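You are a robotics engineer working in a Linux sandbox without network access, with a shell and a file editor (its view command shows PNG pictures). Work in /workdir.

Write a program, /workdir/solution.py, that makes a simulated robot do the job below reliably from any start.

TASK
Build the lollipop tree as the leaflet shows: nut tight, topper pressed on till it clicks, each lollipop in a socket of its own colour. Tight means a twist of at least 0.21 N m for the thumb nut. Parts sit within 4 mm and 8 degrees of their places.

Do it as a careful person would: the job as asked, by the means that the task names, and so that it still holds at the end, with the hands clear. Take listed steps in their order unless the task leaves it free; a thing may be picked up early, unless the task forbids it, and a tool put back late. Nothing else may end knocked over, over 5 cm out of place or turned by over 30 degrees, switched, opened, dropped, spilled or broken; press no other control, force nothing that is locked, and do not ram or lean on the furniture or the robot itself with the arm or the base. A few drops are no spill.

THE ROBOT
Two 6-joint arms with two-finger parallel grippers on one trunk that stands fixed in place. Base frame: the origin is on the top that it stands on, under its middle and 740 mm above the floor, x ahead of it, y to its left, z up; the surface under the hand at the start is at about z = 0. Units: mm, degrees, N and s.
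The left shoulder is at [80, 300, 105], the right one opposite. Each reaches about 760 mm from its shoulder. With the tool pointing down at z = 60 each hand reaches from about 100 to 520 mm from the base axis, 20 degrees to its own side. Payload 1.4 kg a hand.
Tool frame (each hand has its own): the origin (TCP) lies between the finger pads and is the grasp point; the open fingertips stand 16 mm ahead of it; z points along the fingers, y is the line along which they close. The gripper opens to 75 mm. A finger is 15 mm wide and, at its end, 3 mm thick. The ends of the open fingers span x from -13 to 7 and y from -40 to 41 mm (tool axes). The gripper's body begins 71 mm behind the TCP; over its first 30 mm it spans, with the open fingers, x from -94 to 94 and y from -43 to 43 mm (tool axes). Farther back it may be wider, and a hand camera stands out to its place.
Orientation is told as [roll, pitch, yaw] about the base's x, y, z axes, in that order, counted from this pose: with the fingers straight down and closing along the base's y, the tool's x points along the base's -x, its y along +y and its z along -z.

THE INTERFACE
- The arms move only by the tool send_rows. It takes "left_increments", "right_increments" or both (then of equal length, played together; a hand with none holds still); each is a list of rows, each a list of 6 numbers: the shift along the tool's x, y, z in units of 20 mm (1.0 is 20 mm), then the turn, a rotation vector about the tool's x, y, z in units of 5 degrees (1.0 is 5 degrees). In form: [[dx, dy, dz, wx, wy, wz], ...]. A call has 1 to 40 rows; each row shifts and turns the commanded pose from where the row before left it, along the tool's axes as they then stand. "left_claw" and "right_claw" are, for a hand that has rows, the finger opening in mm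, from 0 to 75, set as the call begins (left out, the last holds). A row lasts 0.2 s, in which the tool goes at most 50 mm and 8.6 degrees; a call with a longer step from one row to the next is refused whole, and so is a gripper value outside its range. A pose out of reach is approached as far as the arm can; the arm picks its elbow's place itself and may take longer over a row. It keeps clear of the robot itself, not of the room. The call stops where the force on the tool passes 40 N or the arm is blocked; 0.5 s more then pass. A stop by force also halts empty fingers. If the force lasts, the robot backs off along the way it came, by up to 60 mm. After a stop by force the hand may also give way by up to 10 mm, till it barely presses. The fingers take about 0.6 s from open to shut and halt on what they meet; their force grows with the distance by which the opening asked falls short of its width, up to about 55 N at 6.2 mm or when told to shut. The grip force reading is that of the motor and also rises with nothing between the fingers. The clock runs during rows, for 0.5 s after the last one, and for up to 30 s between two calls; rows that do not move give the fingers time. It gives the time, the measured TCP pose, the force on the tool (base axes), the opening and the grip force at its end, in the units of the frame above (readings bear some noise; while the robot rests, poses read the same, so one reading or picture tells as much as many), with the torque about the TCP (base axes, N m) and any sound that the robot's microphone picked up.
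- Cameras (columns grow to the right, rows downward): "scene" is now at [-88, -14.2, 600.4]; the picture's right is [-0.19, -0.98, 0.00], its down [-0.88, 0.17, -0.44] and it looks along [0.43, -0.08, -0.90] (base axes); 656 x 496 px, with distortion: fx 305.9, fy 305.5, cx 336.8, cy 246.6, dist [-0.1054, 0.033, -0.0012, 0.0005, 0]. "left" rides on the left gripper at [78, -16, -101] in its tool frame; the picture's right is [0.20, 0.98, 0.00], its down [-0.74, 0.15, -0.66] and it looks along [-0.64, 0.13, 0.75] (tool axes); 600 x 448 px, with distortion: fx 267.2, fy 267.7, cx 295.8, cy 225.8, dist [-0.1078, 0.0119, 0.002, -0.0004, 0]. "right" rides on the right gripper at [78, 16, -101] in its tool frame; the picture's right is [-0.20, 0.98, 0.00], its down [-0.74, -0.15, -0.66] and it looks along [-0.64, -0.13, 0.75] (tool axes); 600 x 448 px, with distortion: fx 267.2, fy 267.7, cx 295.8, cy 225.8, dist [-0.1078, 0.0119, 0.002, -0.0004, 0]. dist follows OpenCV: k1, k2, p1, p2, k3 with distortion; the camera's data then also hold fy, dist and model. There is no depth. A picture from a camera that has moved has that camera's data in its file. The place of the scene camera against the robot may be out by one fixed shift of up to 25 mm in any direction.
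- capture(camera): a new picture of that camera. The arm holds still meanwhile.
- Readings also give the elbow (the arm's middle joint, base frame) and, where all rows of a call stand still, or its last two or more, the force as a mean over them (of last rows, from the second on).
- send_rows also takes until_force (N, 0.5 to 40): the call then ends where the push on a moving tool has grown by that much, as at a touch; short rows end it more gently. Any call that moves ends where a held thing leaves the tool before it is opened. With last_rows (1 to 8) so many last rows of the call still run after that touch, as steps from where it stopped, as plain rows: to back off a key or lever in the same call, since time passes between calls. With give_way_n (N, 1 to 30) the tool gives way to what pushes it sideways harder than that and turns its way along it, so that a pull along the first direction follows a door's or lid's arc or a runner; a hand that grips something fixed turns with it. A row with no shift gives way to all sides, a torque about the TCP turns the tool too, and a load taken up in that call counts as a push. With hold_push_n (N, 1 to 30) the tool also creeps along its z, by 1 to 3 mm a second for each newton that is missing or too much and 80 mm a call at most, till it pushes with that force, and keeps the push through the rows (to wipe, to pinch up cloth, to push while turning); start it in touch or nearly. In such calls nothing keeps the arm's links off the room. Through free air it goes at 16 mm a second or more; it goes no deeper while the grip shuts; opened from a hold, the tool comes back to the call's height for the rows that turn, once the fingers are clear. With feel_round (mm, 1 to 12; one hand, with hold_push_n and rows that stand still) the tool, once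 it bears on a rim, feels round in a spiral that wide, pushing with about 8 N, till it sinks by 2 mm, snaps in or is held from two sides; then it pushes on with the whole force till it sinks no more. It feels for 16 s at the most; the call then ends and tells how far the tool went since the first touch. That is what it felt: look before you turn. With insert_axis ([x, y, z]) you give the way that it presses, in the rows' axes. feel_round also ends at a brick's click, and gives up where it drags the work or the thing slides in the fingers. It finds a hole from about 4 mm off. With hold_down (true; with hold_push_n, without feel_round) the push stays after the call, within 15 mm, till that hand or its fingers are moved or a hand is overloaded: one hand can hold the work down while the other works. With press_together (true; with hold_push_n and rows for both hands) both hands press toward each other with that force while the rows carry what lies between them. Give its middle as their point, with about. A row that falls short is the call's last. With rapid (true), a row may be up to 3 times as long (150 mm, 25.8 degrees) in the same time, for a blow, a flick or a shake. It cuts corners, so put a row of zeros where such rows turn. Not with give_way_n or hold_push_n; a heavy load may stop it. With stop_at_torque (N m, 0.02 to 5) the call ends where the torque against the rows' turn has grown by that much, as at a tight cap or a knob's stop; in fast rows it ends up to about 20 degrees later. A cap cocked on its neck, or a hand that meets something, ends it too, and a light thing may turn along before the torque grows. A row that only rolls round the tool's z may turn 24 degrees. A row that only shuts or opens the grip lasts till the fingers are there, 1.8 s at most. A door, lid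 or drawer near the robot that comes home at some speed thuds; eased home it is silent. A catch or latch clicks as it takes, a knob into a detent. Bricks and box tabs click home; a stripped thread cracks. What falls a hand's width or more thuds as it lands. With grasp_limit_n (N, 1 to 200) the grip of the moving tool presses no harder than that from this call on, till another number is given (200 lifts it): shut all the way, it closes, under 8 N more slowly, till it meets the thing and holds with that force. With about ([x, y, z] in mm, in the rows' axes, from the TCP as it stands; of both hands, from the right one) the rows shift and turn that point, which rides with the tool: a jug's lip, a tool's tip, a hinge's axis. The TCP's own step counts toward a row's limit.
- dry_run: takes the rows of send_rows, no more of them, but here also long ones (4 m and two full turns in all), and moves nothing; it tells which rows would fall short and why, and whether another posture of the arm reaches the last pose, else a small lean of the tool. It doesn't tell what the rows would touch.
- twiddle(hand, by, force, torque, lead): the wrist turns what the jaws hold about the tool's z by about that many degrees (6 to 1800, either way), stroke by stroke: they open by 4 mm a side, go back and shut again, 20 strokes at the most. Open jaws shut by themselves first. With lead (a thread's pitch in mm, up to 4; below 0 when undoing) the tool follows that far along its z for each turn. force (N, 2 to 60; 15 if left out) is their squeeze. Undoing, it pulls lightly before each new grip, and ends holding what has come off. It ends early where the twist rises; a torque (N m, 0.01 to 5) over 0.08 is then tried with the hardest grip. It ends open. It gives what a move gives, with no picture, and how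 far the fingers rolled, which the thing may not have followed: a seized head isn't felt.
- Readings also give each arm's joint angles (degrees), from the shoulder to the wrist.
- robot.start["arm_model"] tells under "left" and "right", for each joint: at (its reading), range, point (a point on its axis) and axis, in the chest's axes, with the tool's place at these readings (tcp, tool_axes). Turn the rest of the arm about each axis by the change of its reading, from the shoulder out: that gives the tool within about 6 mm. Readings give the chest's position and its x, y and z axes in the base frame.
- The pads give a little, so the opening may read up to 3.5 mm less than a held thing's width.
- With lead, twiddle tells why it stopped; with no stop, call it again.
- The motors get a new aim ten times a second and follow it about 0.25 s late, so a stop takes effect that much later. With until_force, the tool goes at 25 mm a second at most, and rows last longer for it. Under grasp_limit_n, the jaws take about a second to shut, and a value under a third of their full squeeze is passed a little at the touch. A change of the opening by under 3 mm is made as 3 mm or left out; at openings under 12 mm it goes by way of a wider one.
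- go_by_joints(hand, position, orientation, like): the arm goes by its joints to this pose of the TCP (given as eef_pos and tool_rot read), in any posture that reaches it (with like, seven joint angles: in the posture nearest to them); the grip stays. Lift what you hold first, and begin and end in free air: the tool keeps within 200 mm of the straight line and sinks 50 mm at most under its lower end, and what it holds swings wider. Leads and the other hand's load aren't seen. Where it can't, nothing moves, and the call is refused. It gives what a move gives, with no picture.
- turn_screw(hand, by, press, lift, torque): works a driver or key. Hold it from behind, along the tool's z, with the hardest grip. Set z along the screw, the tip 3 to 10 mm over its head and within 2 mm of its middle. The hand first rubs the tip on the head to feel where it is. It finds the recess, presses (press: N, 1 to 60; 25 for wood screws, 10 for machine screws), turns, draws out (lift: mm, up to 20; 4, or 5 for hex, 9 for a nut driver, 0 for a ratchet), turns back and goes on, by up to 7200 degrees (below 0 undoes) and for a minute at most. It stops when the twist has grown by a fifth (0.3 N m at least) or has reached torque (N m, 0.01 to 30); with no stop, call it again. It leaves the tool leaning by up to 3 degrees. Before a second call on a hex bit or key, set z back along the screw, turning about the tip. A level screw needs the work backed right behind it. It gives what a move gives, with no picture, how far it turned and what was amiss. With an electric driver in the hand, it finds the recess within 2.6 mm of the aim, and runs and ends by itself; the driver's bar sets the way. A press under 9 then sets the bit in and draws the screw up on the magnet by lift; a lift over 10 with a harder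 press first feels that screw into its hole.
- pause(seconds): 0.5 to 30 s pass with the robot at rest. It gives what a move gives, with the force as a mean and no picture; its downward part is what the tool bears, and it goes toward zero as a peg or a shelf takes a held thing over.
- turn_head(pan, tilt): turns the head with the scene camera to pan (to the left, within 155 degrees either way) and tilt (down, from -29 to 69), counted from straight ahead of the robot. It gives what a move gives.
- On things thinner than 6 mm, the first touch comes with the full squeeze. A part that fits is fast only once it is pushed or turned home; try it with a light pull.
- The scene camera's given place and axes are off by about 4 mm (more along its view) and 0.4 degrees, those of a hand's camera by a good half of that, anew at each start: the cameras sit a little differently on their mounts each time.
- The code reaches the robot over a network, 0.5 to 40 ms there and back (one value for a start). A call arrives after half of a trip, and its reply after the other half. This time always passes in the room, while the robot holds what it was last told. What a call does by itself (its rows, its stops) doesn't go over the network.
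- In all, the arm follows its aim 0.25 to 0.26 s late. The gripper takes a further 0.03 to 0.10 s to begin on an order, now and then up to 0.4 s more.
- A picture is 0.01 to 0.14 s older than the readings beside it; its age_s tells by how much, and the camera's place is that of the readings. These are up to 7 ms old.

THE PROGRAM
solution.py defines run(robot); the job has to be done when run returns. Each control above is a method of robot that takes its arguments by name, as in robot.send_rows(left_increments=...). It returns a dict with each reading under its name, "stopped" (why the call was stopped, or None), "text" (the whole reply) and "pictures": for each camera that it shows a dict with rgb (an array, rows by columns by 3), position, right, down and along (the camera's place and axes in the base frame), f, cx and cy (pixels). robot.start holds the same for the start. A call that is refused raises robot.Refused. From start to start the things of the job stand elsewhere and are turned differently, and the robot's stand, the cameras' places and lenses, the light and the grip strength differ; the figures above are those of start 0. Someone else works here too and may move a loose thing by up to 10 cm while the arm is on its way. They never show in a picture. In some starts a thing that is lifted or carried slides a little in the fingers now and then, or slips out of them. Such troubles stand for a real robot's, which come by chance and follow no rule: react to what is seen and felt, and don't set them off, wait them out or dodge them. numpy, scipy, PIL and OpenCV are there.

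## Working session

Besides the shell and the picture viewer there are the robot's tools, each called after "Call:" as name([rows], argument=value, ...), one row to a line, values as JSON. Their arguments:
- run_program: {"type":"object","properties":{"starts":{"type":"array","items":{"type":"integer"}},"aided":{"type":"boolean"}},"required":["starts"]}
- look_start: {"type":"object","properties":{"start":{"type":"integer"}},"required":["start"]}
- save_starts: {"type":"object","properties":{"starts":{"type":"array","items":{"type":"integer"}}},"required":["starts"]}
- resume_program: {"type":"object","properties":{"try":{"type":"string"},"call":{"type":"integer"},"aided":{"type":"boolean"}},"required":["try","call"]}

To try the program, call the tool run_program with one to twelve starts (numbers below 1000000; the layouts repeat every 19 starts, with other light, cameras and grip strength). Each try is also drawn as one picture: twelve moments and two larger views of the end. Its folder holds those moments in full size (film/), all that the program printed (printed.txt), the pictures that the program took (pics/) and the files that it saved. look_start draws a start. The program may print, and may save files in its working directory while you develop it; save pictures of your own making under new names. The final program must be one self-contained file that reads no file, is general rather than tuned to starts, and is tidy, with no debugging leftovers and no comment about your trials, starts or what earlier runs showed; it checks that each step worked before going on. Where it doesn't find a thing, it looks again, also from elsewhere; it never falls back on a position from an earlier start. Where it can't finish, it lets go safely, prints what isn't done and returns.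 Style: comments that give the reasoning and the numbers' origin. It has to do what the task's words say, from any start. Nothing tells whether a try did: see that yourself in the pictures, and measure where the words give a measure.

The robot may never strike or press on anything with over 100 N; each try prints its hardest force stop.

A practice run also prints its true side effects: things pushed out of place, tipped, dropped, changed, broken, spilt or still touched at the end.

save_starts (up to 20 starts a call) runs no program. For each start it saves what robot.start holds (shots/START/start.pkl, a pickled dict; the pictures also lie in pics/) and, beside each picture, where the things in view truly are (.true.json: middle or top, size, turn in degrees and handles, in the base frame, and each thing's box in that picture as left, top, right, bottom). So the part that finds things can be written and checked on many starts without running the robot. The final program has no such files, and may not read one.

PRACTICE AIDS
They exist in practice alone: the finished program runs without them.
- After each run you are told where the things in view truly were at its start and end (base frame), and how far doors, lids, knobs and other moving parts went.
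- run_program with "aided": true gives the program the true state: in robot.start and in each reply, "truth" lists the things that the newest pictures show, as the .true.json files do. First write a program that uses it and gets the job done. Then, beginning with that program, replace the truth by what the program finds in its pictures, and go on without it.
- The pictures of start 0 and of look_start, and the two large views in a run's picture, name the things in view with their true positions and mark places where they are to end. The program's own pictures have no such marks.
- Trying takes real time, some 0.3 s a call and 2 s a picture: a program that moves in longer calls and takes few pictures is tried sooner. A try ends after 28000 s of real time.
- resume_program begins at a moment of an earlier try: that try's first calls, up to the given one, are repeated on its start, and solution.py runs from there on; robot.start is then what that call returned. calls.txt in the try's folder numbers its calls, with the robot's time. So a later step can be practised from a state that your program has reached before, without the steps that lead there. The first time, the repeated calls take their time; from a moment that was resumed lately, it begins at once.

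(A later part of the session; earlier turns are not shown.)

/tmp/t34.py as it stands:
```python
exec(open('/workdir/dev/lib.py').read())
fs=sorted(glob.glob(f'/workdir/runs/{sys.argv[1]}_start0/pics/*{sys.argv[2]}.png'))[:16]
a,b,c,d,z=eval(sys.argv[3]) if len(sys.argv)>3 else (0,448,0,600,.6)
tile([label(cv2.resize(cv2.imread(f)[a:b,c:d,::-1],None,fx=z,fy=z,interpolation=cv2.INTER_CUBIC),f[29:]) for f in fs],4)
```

```bash
cd /workdir; cat src/85_building.py
```

```text
# ----------------------------------------------------------------------------------------------
# Looking at the tree
# ----------------------------------------------------------------------------------------------

class Watching(Handling):
    """The workplace, with the means to measure the tree and what is held over it."""

    @property
    def tiers(self):
        return [thing for thing in self.tree if "tier" in thing.kind]

    def move_tree(self, motion):
        for thing in self.tree:
            thing.pose = motion @ thing.pose

    def measure_post(self):
        """Finds the post's place and turn from straight above, where its chamfer shows grey on red."""
        thing = self.tree[0]
        views = self.look_at(thing.place + CHAMFER * Z, 2, (120, 160), (82, 90))
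        if not views:
            raise Trouble("no arm can look down the post")
        yaws, scores = np.arange(0, 180, 3.0), 0
        spots = [(a * x, b * y, CHAMFER + 1) for x, y in ((6.5, 0), (6.5, 3), (0, 7), (3, 7)) for a in (-1, 1) for b in (-1, 1)]
        for view in views:
            red = likeness(tint(view.colours(carry(shift(thing.place) @ turn(2, yaws), spots))), "red")
            scores = scores + red[:, 8:].sum(1) - red[:, :8].sum(1)
        rough = shift(thing.place) @ turn(2, yaws[ndimage.gaussian_filter1d(scores, 3, mode="wrap").argmax()])
        fits = [Fit(Thing("chamfer", thing.solids[3:], rough), [view], (2, 2, 0.1, 0.1, 0.1, 10), (2.5, 1.2, 0.8)) for view in views]
        steps = [step_of(inverse(rough) @ fit.pose) for fit in fits if fit.quality > 0.5]
        if not steps:
            raise Trouble("the post's turn can't be made out")
        self.move_tree(rough @ pose_of(np.median(steps, 0) * [1, 1, 0, 0, 0, 1]) @ inverse(thing.pose))
        log("post", thing.place, bearing(thing.pose[:3, 0]), np.array(steps)[:, 5])

    def measure_tree(self):
        """Finds anew how the tree stands: its base is loose, and the tiers have some play on the post."""
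        guide = (self.tiers or self.tree)[0]
        views = self.look_at(guide.place + 45 * Z, 2, (180, 250), (40, 70))
        fit = refit(guide, views, self.known([guide]))
        found = guide.at(fit.pose)
        if belief(guide, fit) < 0.4:
            self.park()
            views.append(self.head.look(bearing(guide.place)))
            found = find_large(guide, views, self.known(self.tree), norm((GRID - guide.place)[..., :2]) < 130)
        if not found:
            raise Trouble("the tree isn't in sight")
        log("tree", belief(guide, fit), step_of(inverse(guide.pose) @ found.pose))
        self.move_tree(laid_flat(found) @ inverse(laid_flat(guide)))
        for thing in self.tiers:
            fit = Fit(thing, views, (2, 2, 1, 0.5, 0.5, 3), (4, 2, 1.2), self.known([thing]))
            log("tier", belief(thing, fit), step_of(inverse(thing.pose) @ fit.pose))
            if belief(thing, fit) > 0.3:
                thing.pose = fit.pose
        if not self.tiers:
            self.measure_post()

    def watch(self, arm, goal):
        """Puts the free hand's camera where it sees the held stalk from the side; gives that arm, or None."""
        other, end = arm.partner, end_of(arm.held)
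        seated = arm.as_thing(arm.joints(goal.seat @ inverse(arm.load.pose)))
        q, eyes = self.viewpoints(other, [arm.held.place, end - 40 * goal.out], (130, 280), (5, 70), [seated, arm.held])
        blocking = Obstacles(self.things + self.tree + [arm.as_seen()])
        shown = sum(~blocking.hide(eyes, end + goal.out * up) * worth for up, worth in ((-6, 0.4), (12, 0.4), (32, 0.2)))
        # The holding hand's own camera can't tell how the stalk swings about the line of the grip.
        scores = shown * np.abs(unit(eyes - end) @ arm.pose[:3, 1]) * np.sqrt(150 / norm(eyes - end))
        for k in np.argsort(-scores)[:3]:
            try:
                if scores[k] > 0.15:
                    self.travel(other, q[k])
                    log("watch", len(q), scores[k], eyes[k] - end)
                    return other
            except Trouble:
                continue
        log("watch", len(q), "none")
        return None

    def views_of(self, goal, arms):
        """New views by these arms (None: the head), each shifted till the goal's mark is where it shows it.

        What is measured in them is then free of the cameras' own errors, which reach a millimetre or two.
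        """
        views = [snap(arm) if arm else self.head.look(bearing(goal.parent.place)) for arm in arms]
        tier, mark, beliefs = goal.parent, Thing("mark", [goal.mark], goal.parent.pose), []
        others = [thing for thing in self.tree if thing is not tier] + self.hands()
        for view in views:
            whole = Fit(tier, [view], (2, 2, 1, 0.3, 0.3, 1), (4, 2), others)
            close = Fit(mark.at(whole.pose), [view], (1, 1, 1, 0.1, 0.1, 0.1), (2, 1), others + [tier])
            off, ray = middle_of(mark.at(close.pose)) - middle_of(mark), unit(middle_of(mark) - view.eye)
            beliefs.append(max(belief(tier, whole), belief(mark, close) - 0.3))
            log(" view", belief(tier, whole), close.quality, off - ray * (off @ ray))
            if beliefs[-1] > 0.25:
                view.pose = shift(ray * (off @ ray) - off) @ view.pose
        if max(beliefs) < 0.25:
            raise Trouble("the tree isn't where it was")
        return views

    def sits(self, goal, views):
        """Whether the views show a part in its seat; None if they don't show the seat."""
        thing = goal.thing.at(goal.seat)
        if thing.kind in STALKED:  # its ball can't stay there unless the stalk is home
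            thing = Thing("ball", thing.solids[:1], thing.pose)
        others = [other for other in self.tree if other.name != goal.thing.name or norm(other.place - thing.place) > 10]
        fit = Fit(thing, views, (3, 3, 3, 1, 1, 3), (5, 2.5, 1.2), others + self.hands())
        log("sits", goal.thing.name, fit.count.sum(), belief(thing, fit), step_of(inverse(goal.seat) @ fit.pose))
        if fit.count.sum() < 20:
            return None
        return bool(belief(thing, fit) > 0.3 and -7 < goal.height_of(thing.at(fit.pose)) < 4)


# ----------------------------------------------------------------------------------------------
# Building the tree
# ----------------------------------------------------------------------------------------------

TIGHT = 0.36  # N m beyond the free nut's drag: well over the 0.21 asked, and half of what turns the base


class Builder(Watching):
    """The leaflet's steps."""

    def bring(self, arm, goal):
        """Holds the part over its place, turned about its axis as suits the hold; gives the slide."""
        turns = turn(2, np.arange(0, 360, 180 if "tier" in goal.thing.kind else 5))
        space = Space(arm, self.known(), width_of(goal.thing) + 10)
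        scores, slides = (a[0] for a in goal.rate(space, arm.load.pose[None], turns))
        if scores.max() < 0:
            raise Trouble(f"the {goal.thing.name} sits badly in the fingers")
        if goal.mark:  # the hand's camera should see the stalk and its place
            eyes = (goal.at(goal.start) @ turns @ inverse(arm.load.pose) @ arm.last_view.mount)[:, :3, 3]
            end = end_of(arm.load.at(goal.at(goal.start)))
            scores = scores + sum(2.5 * ~Obstacles(self.tree).hide(eyes, end + up * goal.out) for up in (0, 25))
        # Good turns to either side leave room to twist; chance makes a second try differ from the first.
        best = (scores + 0.1 * ndimage.gaussian_filter1d(np.maximum(scores, 0), 4, mode="wrap")
                + RNG.uniform(0, 0.5, len(turns))).argmax()
        goal.pose = goal.pose @ turns[best]
        log("bring", goal.thing.name, arm.name, scores[best], slides[best], angle(arm.load.axis, Z))
        self.reach(arm, goal.at(goal.start + 8) @ inverse(arm.load.pose))
        return slides[best]

    def line_up(self, arm, goal):
        """Puts the held part's end just over its place; tells whether the hold, as now known, allows that."""
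        space = Space(arm, self.known(), width_of(goal.thing) + 6)
        if goal.rate(space, arm.load.pose[None], TURNS[:1])[0].max() < 0:
            return False
        arm.settle(goal.at(goal.start) @ inverse(arm.load.pose), end_of(arm.load), 0.4)
        arm.way_back = goal.at(goal.start + 8) @ inverse(arm.load.pose), width_of(goal.thing) + 10
        return True

    def lower(self, arm, goal, height, twist):
        """Lowers the held part to this height over its seat, and tells whether it got there.

        Where it catches, the arm's softness leaves it bearing with a few newtons. It is then twisted
        and circled: turning takes away the friction that keeps it from centring.
        """
        phase = np.linspace(0, 360, 17)
        for radius in (0, 1.5, 3, 4.5):
            aside = shift(radius * heading(phase) * np.minimum(1, np.minimum(phase, 360 - phase) / 60)[:, None])
            poses = goal.at(height) @ aside @ turn(2, twist * np.sin(np.radians(phase))) @ inverse(arm.load.pose)
            if arm.follow(poses) if radius else arm.line(poses[0], 5):
                return False
            log("lower", height, radius, step_of(inverse(goal.at(height)) @ arm.held.pose), arm.force)
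            if goal.height_of(arm.held) < height + 3.5:
                return True
        return False

    def leave(self, arm, goal):
        """Lets the part go in its seat and lifts the hand off it."""
        arm.load = None
        self.tree.append(goal.thing.at(goal.seat))
        arm.back_out()

    def slip_on(self, goal):
        """Puts a sleeve, a tier or the nut onto the post."""
        arm = self.fetch(goal)
        twist = 6 if "tier" in goal.thing.kind else 20  # a tier has only the play of its hole on the post
        for _ in range(3):
            slide = self.bring(arm, goal)
            views = [snap(arm), self.head.look(bearing(goal.parent.place))]
            self.measure_load(arm, views[:1])
            guide = (self.tiers or self.tree)[0]
            fit = refit(guide, views, self.known([guide]) + self.hands(), (4, 2))
            log("guide", fit.count.sum(), belief(guide, fit), (fit.pose - guide.pose)[:3, 3])
            if fit.count.sum() > 30 and (belief(guide, fit) < 0.2 or norm((fit.pose - guide.pose)[:2, 3]) > 5):
                raise Trouble("the tree isn't where it was")
            # It goes 9 mm past each edge that it can catch on: the stud's tip, then the post's chamfer.
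            heights = sorted({max(slide, z - goal.seat[2, 3]) for z in (STUD_TOP - 9, CHAMFER - 9, 0)}, reverse=True)
            if self.line_up(arm, goal) and all(self.lower(arm, goal, height, twist) for height in heights):
                self.leave(arm, goal)
                return [snap(arm)]
            arm.back_out()
        raise Trouble(f"the {goal.thing.name} doesn't go onto the post")

    def plant(self, goal):
        """Puts a lollipop into its socket, or the topper onto the stud."""
        arm = self.fetch(goal)
        self.measure_load(arm, [snap(arm)])
        for _ in range(3):
            self.bring(arm, goal)
            watchers = arm, self.watch(arm, goal)

            def miss():
                """How far the stalk is off its place's middle, at the height of its end or of the mouth."""
                if self.measure_load(arm, self.views_of(goal, watchers)) < 0.3:
                    return np.inf
                off = norm(carry(inverse(goal.seat), [end_of(arm.held)])[0, :2])
                log(" off", carry(inverse(goal.seat), [end_of(arm.held)])[0, :2], goal.height_of(arm.held))
                dump(self, "over", arm, goal, watchers)
                return off

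            ready = miss() < 30 and self.line_up(arm, goal)
            for _ in range(2):
                if not ready or miss() < 0.8:
                    break
                ready = self.line_up(arm, goal)
            stages = [(goal.start - 12, 0), (-1, 0)] if goal.thing.kind == "lollipop" else [(0, 15)]
            # A stick beside its socket would be 8 mm off.
            if ready and all(self.lower(arm, goal, *stage) for stage in stages) and miss() < 4 and goal.height_of(arm.held) < 7:
                self.leave(arm, goal)
                return self.views_of(goal, watchers)
            arm.back_out()
        raise Trouble(f"the {goal.thing.name} doesn't go into its place")

    def screw_plan(self, goal):
        """The arm, the nut's pose in its hand, and the first and last turn of the longest clear stroke."""
        plans, held = [], np.array([hold(goal.thing, 180 - tilt) for tilt in TILTS])
        ways = goal.at([0, 8, goal.start]) @ (TURNS @ inverse(held)[:, None])[:, :, None]
        for arm in self.arms:
            gaps = Space(arm, self.known([self.tree[-1]]), width_of(goal.thing) + 10).way_gap(ways)
            q = arm.joints(ways[:, :, 0])
            for k, first in product(range(len(held)), range(len(TURNS))):
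                n = 0
                while n < 17 and gaps[k, first - n] > 4 and np.abs(q[k, first - n] - q[k, first]).max() <= 15 * n:
                    n += 1
                plans.append((n, arm, held[k], 10.0 * first, 10.0 * (first - n + 1)))
        n, *plan = max(plans, key=lambda plan: plan[0])
        log("screw", n, plan[0].name, angle(plan[1][:3, 2], Z))
        if n < 4:
            raise Trouble("no hand has room to turn the nut")
        return plan

    def tighten(self, arm, grip, first, last, drag):
        """One stroke in small steps, with the twist read at rest after each; tells whether the nut is tight.

        The twist grows by 0.025 N m a degree once the nut bears. Where it stays high without growing,
        the base or the fingers are slipping, and more turning would gain nothing.
        """
        a, twist, high = first, 0, 0
        while a > last and twist < TIGHT and high < 5:
            a = max(last, a - (12 if twist < 0.1 and a < first else 4))
            arm.follow([grip(a)] * 3)
            twist = arm.torque[2] - drag
            high = high + 1 if twist > 0.26 else 0
            log("  twist", a, twist, arm.opening)
        return twist >= TIGHT or high == 5

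    def screw(self, goal):
        """Runs the nut down its thread, stroke by stroke, and tightens it."""
        thing = self.tree[-1]
        arm, held, first, last = self.screw_plan(goal)
        opening, drags = width_of(thing) + 10, [0.05]

        def grip(a):
            return goal.at(goal.height_of(thing)) @ turn(2, a) @ inverse(held)

        arm.claw(opening)
        self.reach(arm, goal.at(goal.start) @ turn(2, first) @ inverse(held))
        arm.line(grip(first))
        for _ in range(int(3 * 360 * (THREAD_TOP - goal.seat[2, 3]) / PITCH / (first - last))):  # thrice what it takes
            arm.settle(grip(first), held[:3, 3], 0.8)
            fit = Fit(thing, [snap(arm)], (1, 1, 2, 0.2, 0.2, 1), (3, 2, 1))
            if fit.quality > 0.4:
                thing.pose = goal.at(goal.height_of(thing.at(fit.pose)))
            arm.claw(0)
            log("stroke", fit.quality, goal.height_of(thing), arm.opening, np.median(drags))
            if abs(arm.opening - width_of(thing)) > 4:
                raise Trouble("the fingers missed the nut")
            tight = False
            if goal.height_of(thing) > 2.5:
                arm.follow([grip(a) for a in np.linspace(first, last, int((first - last) / 7) + 2)] + [grip(last)] * 2)
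                drags.append(arm.torque[2])
            else:
                tight = self.tighten(arm, grip, first, last, np.median(drags))
            arm.line(arm.pose)
            arm.claw(opening)
            here = first - (first + 20 - bearing((inverse(goal.seat) @ arm.pose @ held)[:3, 0])) % 360 + 20
            arm.follow([grip(a) for a in np.linspace(here, first, int(abs(first - here) / 7) + 2)])
            if tight:
                arm.back_out()
                thing.pose = goal.seat
                return
            thing.pose = goal.at(max(0, goal.height_of(thing) - PITCH * (first - last) / 360))
        raise Trouble("the nut doesn't come tight")

    def press_plan(self, thing):
        """The arm and the grasp on the topper's ball in which pressing it down bends the wrist least."""
        held = np.array([hold(thing, slant) for slant in range(-30, 51, 5)])
        grasps, plans = (thing.pose @ TURNS @ inverse(held)[:, None]).reshape(-1, 4, 4), []
        for arm in self.arms:
            space = Space(arm, self.known([thing]), width_of(thing) + self.play)
            gaps, q = space.way_gap(shift([-8 * Z, 0 * Z, 40 * Z]) @ grasps[:, None]), arm.joints(grasps)
            lead = arm.lead(q, -30 * Z, thing.place)
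            costs = np.where((gaps > 4) & (spare(q + lead) > 0), norm(lead * LEVERS), np.inf)
            plans.append((costs.min(), arm, grasps[costs.argmin()]))
        cost, arm, grasp = min(plans, key=lambda plan: plan[0])
        if np.isinf(cost):
            raise Trouble("no hand can press on the topper")
        return arm, grasp

    def press_topper(self):
        """Takes the topper from above and presses it down, harder by steps, till it clicks."""
        thing = self.tree[-1]
        arm, grasp = self.press_plan(thing)
        middle = carry(inverse(grasp), [thing.place])[0]
        arm.claw(width_of(thing) + self.play)
        self.reach(arm, shift(40 * Z) @ grasp)
        arm.line(grasp)
        arm.settle(grasp, middle)
        arm.claw(0)
        if abs(arm.opening - width_of(thing)) > 4:
            raise Trouble("the fingers missed the topper")
        rest, height, fast = arm.aim, arm.pose[2, 3], False
        for force in range(9, 37, 3):  # push fits take up to 30 N, and the robot stops at 40
            stopped = arm.press(rest, -force * Z, middle)
            log("press", force, stopped, arm.force, arm.pose[2, 3] - height, arm.reply.get("heard"))
            if stopped:
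                raise Trouble("the arm gave up pressing the topper")
            if fast:  # this step more has seated it fully
                break
            fast = "heard" in arm.reply["text"]
        if not fast:  # it may have clicked before; if so, a light pull won't lift it
            arm.press(rest, 3 * Z, middle)
            fast = arm.pose[2, 3] < height + 2
        arm.press(rest, 0 * Z, middle)
        arm.back_out()
        if not fast:
            raise Trouble("the topper didn't click")

    def socket_goals(self, tier):
        """The goals of a tier's lollipops, in an order in which none is walled in by the others."""
        goals, order = [], []
        for socket in tier.solids[2:]:
            thing = lollipop(socket.colour)
            pose = socket.pose @ shift(Z * (SOCKET_LENGTH / 2 - SOCKET_DEPTH + length_of(thing))) @ FLIP
            goals.append(Goal(thing, tier, pose, SOCKET_DEPTH + 4, mark=socket))
        while goals:  # the one that is easiest to reach with all the others in place comes last
            ease = [np.maximum(self.fitting_scores(goal, [g.thing.at(g.seat) for g in goals if g is not goal]), 0).sum()
                    for goal in goals]
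            order.insert(0, goals.pop(np.argmax(ease)))
        return order
```

```bash
cd /workdir; ls runs/049_start0/pics | head -50; python /tmp/t34.py 049 right "(60,400,100,500,1.0)"
```

```text
080_left.json
080_left.png
084_left.json
084_left.png
087_right.json
087_right.png
089_left.json
089_left.png
090_right.json
090_right.png
092_left.json
092_left.png
093_right.json
093_right.png
095_left.json
095_left.png
096_right.json
096_right.png
098_left.json
098_left.png
099_right.json
099_right.png
101_left.json
101_left.png
102_right.json
102_right.png
105_left.json
105_left.png
106_right.json
106_right.png
108_left.json
108_left.png
109_right.json
109_right.png
111_left.json
111_left.png
112_right.json
112_right.png
114_left.json
114_left.png
115_right.json
115_right.png
117_left.json
117_left.png
118_right.json
118_right.png
120_left.json
120_left.png
121_right.json
121_right.png
```

View /tmp/a.png

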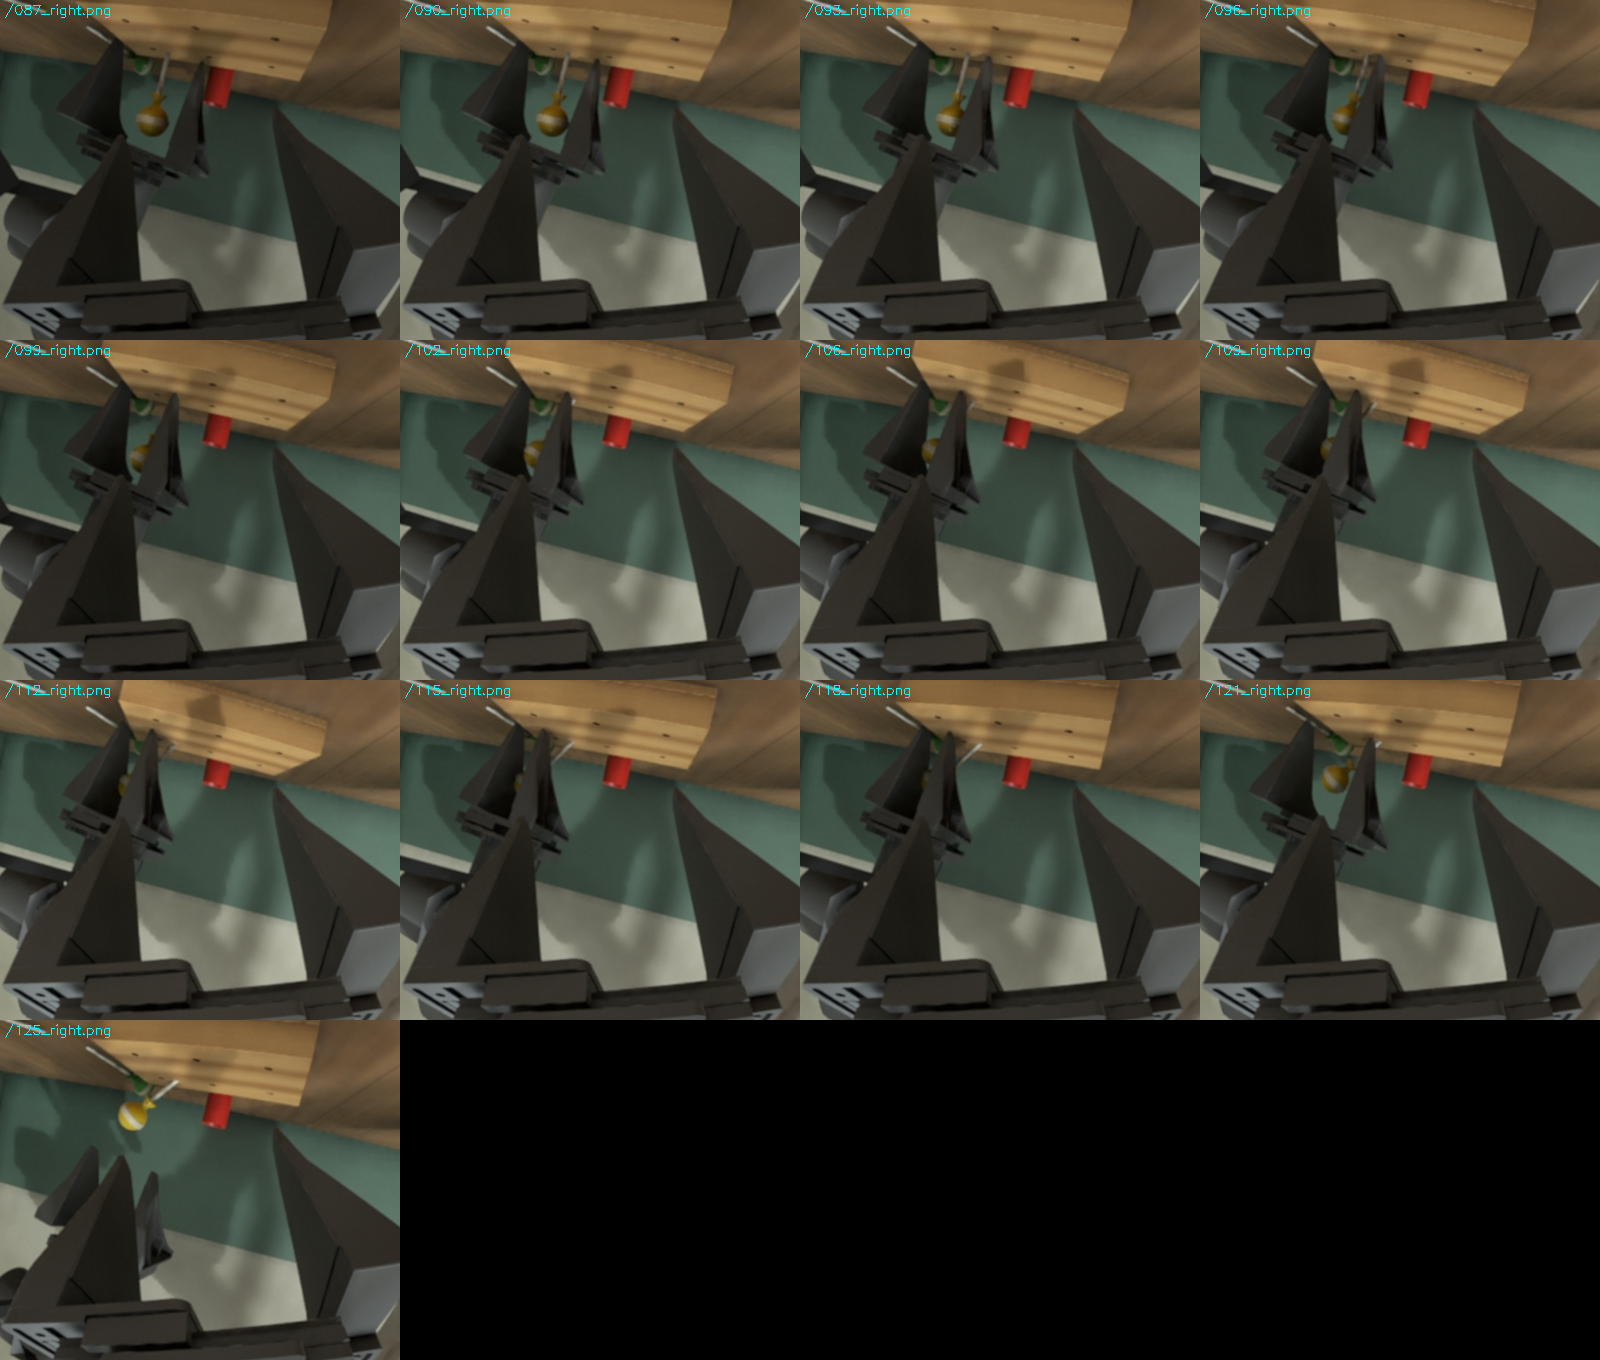

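View /workdir/start0/pics/000_left.png

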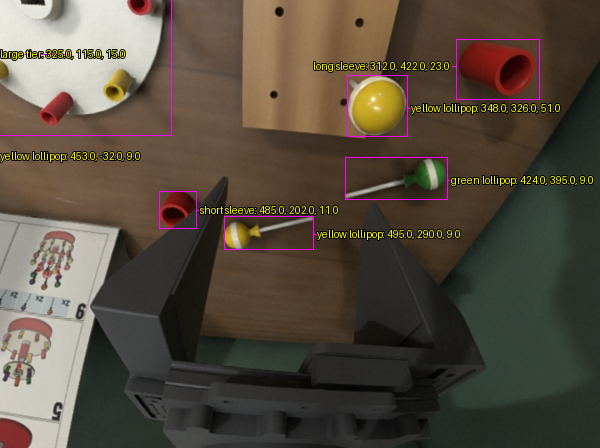

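```bash
cd /workdir; for f in e9 e10 e11 e12 e14; do echo "## $f"; cut -c1-210 dev/$f.py | tail -n +4; done | head -150
```

```text
## e9
    w.room += ck_load('/workdir/runs/022_start0/ck_579_lollipop.pkl').tree
    held = np.array([shift((-7, 0, -8)) @ turn(1, s) for s in (-75, -65, -55, 55, 65, 75)])
    grasps = (upright(t) @ TURNS @ inverse(held)[:, None]).reshape(-1, 4, 4)
    q = arm.joints(grasps); give = norm((forward(q + arm.lead(q, Z, t.place), -1) - forward(q, -1))[:, :3, 3])
    sc = w.grasp_scores(arm, t, grasps) - np.nan_to_num(give, nan=99); k = sc.argmax()
    g = grasps[k]; log('score', sc.max(), (sc > -40).sum(), g[:3, 2], g[:3, 0], give[k]); pull = 75 / give[k]
    arm.claw(45); w.reach(arm, shift(30 * Z) @ g); v = snap(arm); f = refit(t, [v], w.known([t])); log(belief(t, f), f.pose[:3, 3] - t.place); g = shift(f.pose[:3, 3] - t.place) @ g; t.pose = f.pose
    arm.line(shift(7 * Z) @ g); arm.settle(g)
    n, tip, near, OPEN = 40000, np.array([0, 0, 15.5]), t.place * [1, 1, 0] + 25 * Z, 50
    points = carry(r.pose, w.rng.uniform(-1, 1, (n, 3)) * (r.solids[0].half - 12) * [1, 1, 0] + RACK_TOP * Z)
    ahead = unit(w.rng.normal(size=(n, 3)) * [0.5, 0.5, 0] - Z)
    poses = frame(points, ahead, Z * w.rng.choice([-1, 1], (n, 1))) @ shift(-tip); q = other.joints(poses)
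    tips = carry(inverse(r.pose) @ poses, [tip + Y * OPEN / 2, tip - Y * OPEN / 2]); inside = (np.abs(tips[..., :2]) < r.solids[0].half[:2] - 8).all((1, 2))
    lead = other.lead(q, -Z, points); give = norm((forward(q + lead, 1) - forward(q, 1))[:, :3, 3])
    good = np.flatnonzero((spare(q) > 3) & (spare(q + lead * 20) > 0) & inside)[:2500]
    space = Space(other, w.known() + [arm.as_seen(), arm.as_seen().at(shift(40 * Z))], OPEN)
    gaps = space.way_gap(shift([12 * Z, 45 * Z]) @ poses[good, None])
    costs = np.where(gaps > 4, norm(points[good] - near) + give[good] * 12, np.inf); k = good[costs.argmin()]; pose = poses[k]
    log(len(good), np.isfinite(costs).sum(), points[k] - near, pose[:3, 2], give[k], lead[k])
    other.claw(OPEN); w.travel(other, other.joints(shift(45 * Z) @ pose)); other.line(shift(12 * Z) @ pose); other.settle(shift(4 * Z) @ pose, tip)
    rest = shift(-2 * Z) @ other.aim; F = min(25, 80 / give[k])
    log(other.press(rest, -F * Z, tip), F, other.force, step_of(inverse(pose) @ other.pose)); snap(other)
    log(arm.claw(0), arm.opening); snap(arm); start = arm.read; c = carry(start, carry(inverse(arm.pose), [t.place]))[0]; mid = carry(inverse(start), [c])[0]; risen = 0
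    for i in range(25):
        s = arm.press(shift((risen + 2) * Z) @ start, pull * Z, mid) or arm.play([arm.aim] * 8)
        risen = carry(arm.read, [mid])[0, 2] - c[2]; snap(arm)
        log(pull, s and s[:44], risen, arm.force, arm.opening, np.array(arm.reply['left_wrist_force']), np.array(arm.reply['left_eef_pos']), tru(robot, t.name, t.place))
        if s: other.note(arm.reply); other.aim = other.read; log(other.press(rest, -F * Z, tip))
        if risen > 26 or arm.opening < 20: break
    arm.line(arm.pose); snap(arm); other.press(rest, 0 * Z, tip); snap(other); other.line(shift(45 * Z) @ pose); snap(other)
## e10
    arm = w.arms[0]; r = min((x for x in w.things if x.kind == 'rack'), key=lambda x: norm(x.place - t.place))
    for a in w.arms: a.width = 0; a.aim = a.read
    A = 60
    grasps = (stances(t)[0] @ TURNS @ inverse(np.array([hold(t, s) for s in (10, 20, 30)]))[:, None]).reshape(-1, 4, 4)
    ways = (shift(t.place) @ turn(2, [-A, -A / 2, 0, A / 2, A]) @ shift(-t.place)) @ grasps[:, None]
    sc = w.grasp_scores(arm, t, grasps, BODY) + np.minimum(8, Space(arm, w.known([t]), 40).way_gap(ways))
    g = grasps[sc.argmax()]; log('score', sc.max(), g[:3, 2])
    arm.claw(45); w.reach(arm, shift(30 * Z) @ g); v = snap(arm); f = refit(t, [v], w.known([t])); g = shift(f.pose[:3, 3] - t.place) @ g; t.pose = f.pose
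    arm.line(shift(7 * Z) @ g); arm.settle(g); arm.claw(23)
    def rep(s, stop=None):
        v = snap(arm); f = Fit(r, [v], (5, 5, 5, 5, 5, 8), (8, 4, 2), [t]); r.pose = f.pose
        log(s, stop, arm.pose[2, 3] - g[2, 3], arm.force, arm.opening, arm.reply['left_grip_force'], 'rack', f.quality, 'z at stick', (r.place[2] - (t.place - r.place)[:2] @ r.axis[:2]), r.place, angle(r.axis, 
    rep('shut')
    for h in (6, 12):
        rep('lift', arm.line(shift(h * Z) @ g, 2))
    for k in range(14):
        a = A * np.arcsin(0.95 * np.sin(np.linspace(0, 4 * np.pi, 79))) / np.arcsin(0.95)
        rep('twist', arm.follow(shift(t.place + (12 + 1.5 * k) * Z) @ turn(2, a) @ shift(-t.place) @ g))
    rep('up', arm.line(shift(40 * Z) @ g, 2))
## e11
    arm = w.arms[0]; r = min((x for x in w.things if x.kind == 'rack'), key=lambda x: norm(x.place - t.place))
    for a in w.arms: a.width = 0; a.aim = a.read
    A = 14; row, across = r.pose[:3, 0].copy(), r.pose[:3, 1].copy()
    def rocked(c, a, g): return shift(c) @ np.array([pose_of(np.r_[0, 0, 0, across * x]) for x in a]) @ shift(-c * 0 - c0) @ g
    c0 = t.place * [1, 1, 0] + 15 * Z
    grasps = (stances(t)[0] @ turn(2, np.arange(0, 360, 5)) @ inverse(np.array([hold(t, s) for s in (25, 35, 45)]))[:, None]).reshape(-1, 4, 4)
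    grasps = grasps[np.abs(grasps[:, :3, 1] @ row) > 0.96]
    ways = np.array([rocked(c0, [-A, 0, A], g) for g in grasps])
    sc = w.grasp_scores(arm, t, grasps, BODY) + np.minimum(8, Space(arm, w.known([t]), 40).way_gap(ways))
    g = grasps[sc.argmax()]; log('score', sc.max(), g[:3, 2], g[:3, 1], row)
    arm.claw(45); w.reach(arm, shift(30 * Z) @ g); v = snap(arm); f = refit(t, [v], w.known([t])); g = shift(f.pose[:3, 3] - t.place) @ g; t.pose = f.pose
    r.pose = refit(r, [v], [t]).pose; c0 = t.place * [1, 1, 0] + 15 * Z
    arm.line(shift(7 * Z) @ g); arm.settle(g); arm.claw(0)
    held = inverse(arm.pose) @ t.pose
    def rep(s, stop=None):
        v = snap(arm); f = Fit(r, [v], (5, 5, 3, 3, 3, 8), (8, 4, 2), [t]); r.pose = f.pose
        now = t.at(arm.pose @ held); f2 = Fit(now, [v], (1, 1, 1, 6, 6, 1), (5, 2.5, 1.2), [r]); now = now.at(f2.pose)
        loc = inverse(r.pose) @ now.pose; top = loc[:3, 3] + loc[:3, 2] * (loc[2, 3] - 25) / -loc[2, 2]
        log(s, stop and stop[:50], (arm.pose - g)[:3, 3], arm.force, arm.opening, 'rack', f.quality, r.place, angle(r.axis, Z), bearing(r.pose[:3, 0]), 'stick', f2.quality, top[:2], loc[:3, 2] * 57, tru(robot, 
    rep('shut')
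    c = c0 - 5 * Z; a = 0
    for k in range(8):
        b = A * (1 if k % 2 == 0 else -1); d = c0 - 5 * Z + row * min(16, 3 * (k + 1))
        n = 10; poses = np.array([rocked(c + (d - c) * s, [a + (b - a) * s], g)[0] for s in np.linspace(0, 1, n + 1)[1:]])
        rep(f'rock {b}', arm.follow(poses)); c, a = d, b
    rep('mid', arm.line(rocked(c + 5 * Z, [0], g)[0], 3))
    rep('up', arm.line(rocked(c + 15 * Z, [0], g)[0], 3))
    rep('up', arm.line(rocked(c + 35 * Z, [0], g)[0], 3))
## e12
    arm, other = w.arms; r = min((x for x in w.things if x.kind == 'rack'), key=lambda x: norm(x.place - t.place))
    for a in w.arms: a.width = 0; a.aim = a.read
    A, F, tip = 40, 9, np.array([0, 0, 15.5])
    def twisted(g, a, h=0): return shift(t.place + h * Z) @ turn(2, a) @ shift(-t.place) @ g
    H = shift((-6, 0, -5)) @ turn(1, 10); grasps = stances(t)[0] @ TURNS[::2] @ inverse(H)
    ways = np.array([twisted(g, np.array([-A, -A / 2, 0, A / 2, A])) for g in grasps])
    sc = w.grasp_scores(arm, t, grasps, BODY) + np.minimum(8, Space(arm, w.known([t]), 40).way_gap(ways))
    n = 60000
    points = carry(r.pose, w.rng.uniform(-1, 1, (n, 3)) * (r.solids[0].half - 20) * [1, 1, 0] + RACK_TOP * Z)
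    poses = frame(points, unit(w.rng.normal(size=(n, 3)) * [1, 1, 0] - Z), w.rng.normal(size=(n, 3))) @ shift(-tip)
    q = other.joints(poses); lead = other.lead(q, -F * Z, points); give = norm((forward(q + lead / F, 1) - forward(q, 1))[:, :3, 3])
    good = np.flatnonzero((spare(q) > 3) & (spare(q + lead) > 0) & (poses[:, 2, 2] < -0.58))[:1500]
    hb = hand_balls(0, other.side); hb = hb[hb[:, 2] < -25]; good = good[(carry(poses[good], hb[:, :3])[..., 2] - hb[:, 3]).min(1) > RACK_TOP + 14]
    good = good[Space(other, w.known(), 0).way_gap(shift([8 * Z, 45 * Z]) @ poses[good, None]) > 4]
    local = carry(inverse(r.pose), points[good]); stick = carry(inverse(r.pose), [t.place])[0]; half = r.solids[0].half
    share = np.min([(half[k] + s * local[:, k]) / (half[k] + s * stick[k]) for k in (0, 1) for s in (-1, 1)], 0)
    best = (-1,)
    for g, way, s in zip(grasps, ways, sc):
        if s < 10: continue
        mid, rad = arm.balls(arm.joints(way), hand_balls(40, arm.side))
        swept = Thing('arm', [ball(m, x) for m, x in zip(mid.reshape(-1, 3), rad.ravel())], np.eye(4))
        gaps = Obstacles([swept]).gap(*other.balls(q[good], hand_balls(0, other.side)))
        val = np.where(gaps > 20, share * np.minimum(1.5, 78 / give[good] / F), -9)
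        log('grasp', s, g[:3, 0], val.max(), (gaps > 20).sum())
        if val.max() > best[0]: best = (val.max(), g, poses[good[val.argmax()]], local[val.argmax()], share[val.argmax()], give[good[val.argmax()]])
    _, g, pose, loc, sh, gv = best; F = min(14, 78 / gv); log('F', F, gv)
    log('plan', stick, loc, sh, pose[:3, 2], pose[:3, 0], g[:3, 0])
    if not hasattr(robot, '_r'): return
    arm.claw(45); w.reach(arm, shift(30 * Z) @ g); v = snap(arm); f = refit(t, [v], w.known([t])); g = shift(f.pose[:3, 3] - t.place) @ g; t.pose = f.pose
    arm.line(shift(7 * Z) @ g); arm.settle(g)
    other.claw(0); w.travel(other, other.joints(shift(45 * Z - 30 * pose[:3, 2] * [1, 1, 0]) @ pose)); other.line(shift(10 * Z) @ pose); other.settle(shift(3 * Z) @ pose, tip)
    rest = shift(-2 * Z) @ other.aim
    s = other.press(rest, -F * Z, tip); log(s, other.force, step_of(inverse(pose) @ other.pose)); snap(other)
    if s: return
    arm.claw(0); g = arm.pose; t.pose = shift(carry(g, [H[:3, 3]])[0] - t.place) @ t.pose
    def rep(s, stop=None):
        snap(arm); snap(other)
        log(s, stop and stop[:60], (arm.pose - g)[:3, 3], arm.force, arm.torque * 10, arm.opening, 'other', np.array(arm.reply['right_wrist_force']), np.array(arm.reply['right_eef_pos']), tru(robot, t.name, t.p
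    rep('shut')
    for k in range(10):
        h = arm.pose[2, 3] - g[2, 3]
        if h > 24 or arm.opening < 20: break
        a = A * np.arcsin(0.95 * np.sin(np.linspace(0, 2 * np.pi, 31))) / np.arcsin(0.95)
        s = arm.follow(twisted(g, a, max(h, 0) + min(4 + 2 * k, 12)))
        rep('twist', s)
        if s: other.note(arm.reply); other.aim = other.read; log(other.press(rest, -F * Z, tip))
    arm.line(arm.pose); other.press(rest, 0 * Z, tip); snap(other)
## e14
    w.play = 12; w.searched = None; w.failed = []
    for a in w.arms: a.width = 0; a.aim = a.read
    thing = [t for t in w.things if wedged_in(t, w.things)][0]; rack = wedged_in(thing, w.things); self = w
    arm = w.arms[0]; held = shift((-6, 0, -5)) @ turn(1, 10)
    swings = turn(2, 30 * np.sin(np.linspace(0, 2 * np.pi, 29)))
    turns = frame(thing.place, thing.axis, rack.pose[:3, 1]) @ turn(2, [0, 180, 10, -10, 170, 190, 20, -20, 160, 200])
    ways = turns[:, None] @ swings[::7] @ inverse(held)
    gaps = Space(arm, self.known([thing]), 45).way_gap(np.concatenate([ways, shift(30 * Z) @ ways], 1))
    grasp = ways[(gaps >= 12).argmax(), 0]; log('gaps', gaps)
    arm.claw(45); w.reach(arm, shift(40 * Z) @ grasp)
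    def look():
        v = snap(arm); f = refit(rack, [v], [thing], (12, 6, 3, 1.5)); rack.pose = f.pose; f2 = refit(thing, [v], [rack]); thing.pose = f2.pose
        entry = carry(inverse(rack.pose), [thing.place + thing.axis * (RACK_TOP - thing.place[2]) / thing.axis[2]])[0]
        off = (entry[:2] + rack.solids[0].half[0] * X[:2]) % RACK_CELL - RACK_CELL / 2
        log('look', f.quality, rack.place, bearing(rack.pose[:3, 0]), f2.quality, off, thing.axis * 57, tru(robot, thing.name, thing.place))
        return off
    for k in range(4):
        off = look()
        if norm(off) < 4: break
        grasp = frame(thing.place, thing.axis, (grasp @ held)[:3, 0]) @ inverse(held)
        arm.way_back = shift(40 * Z) @ grasp, 45
```

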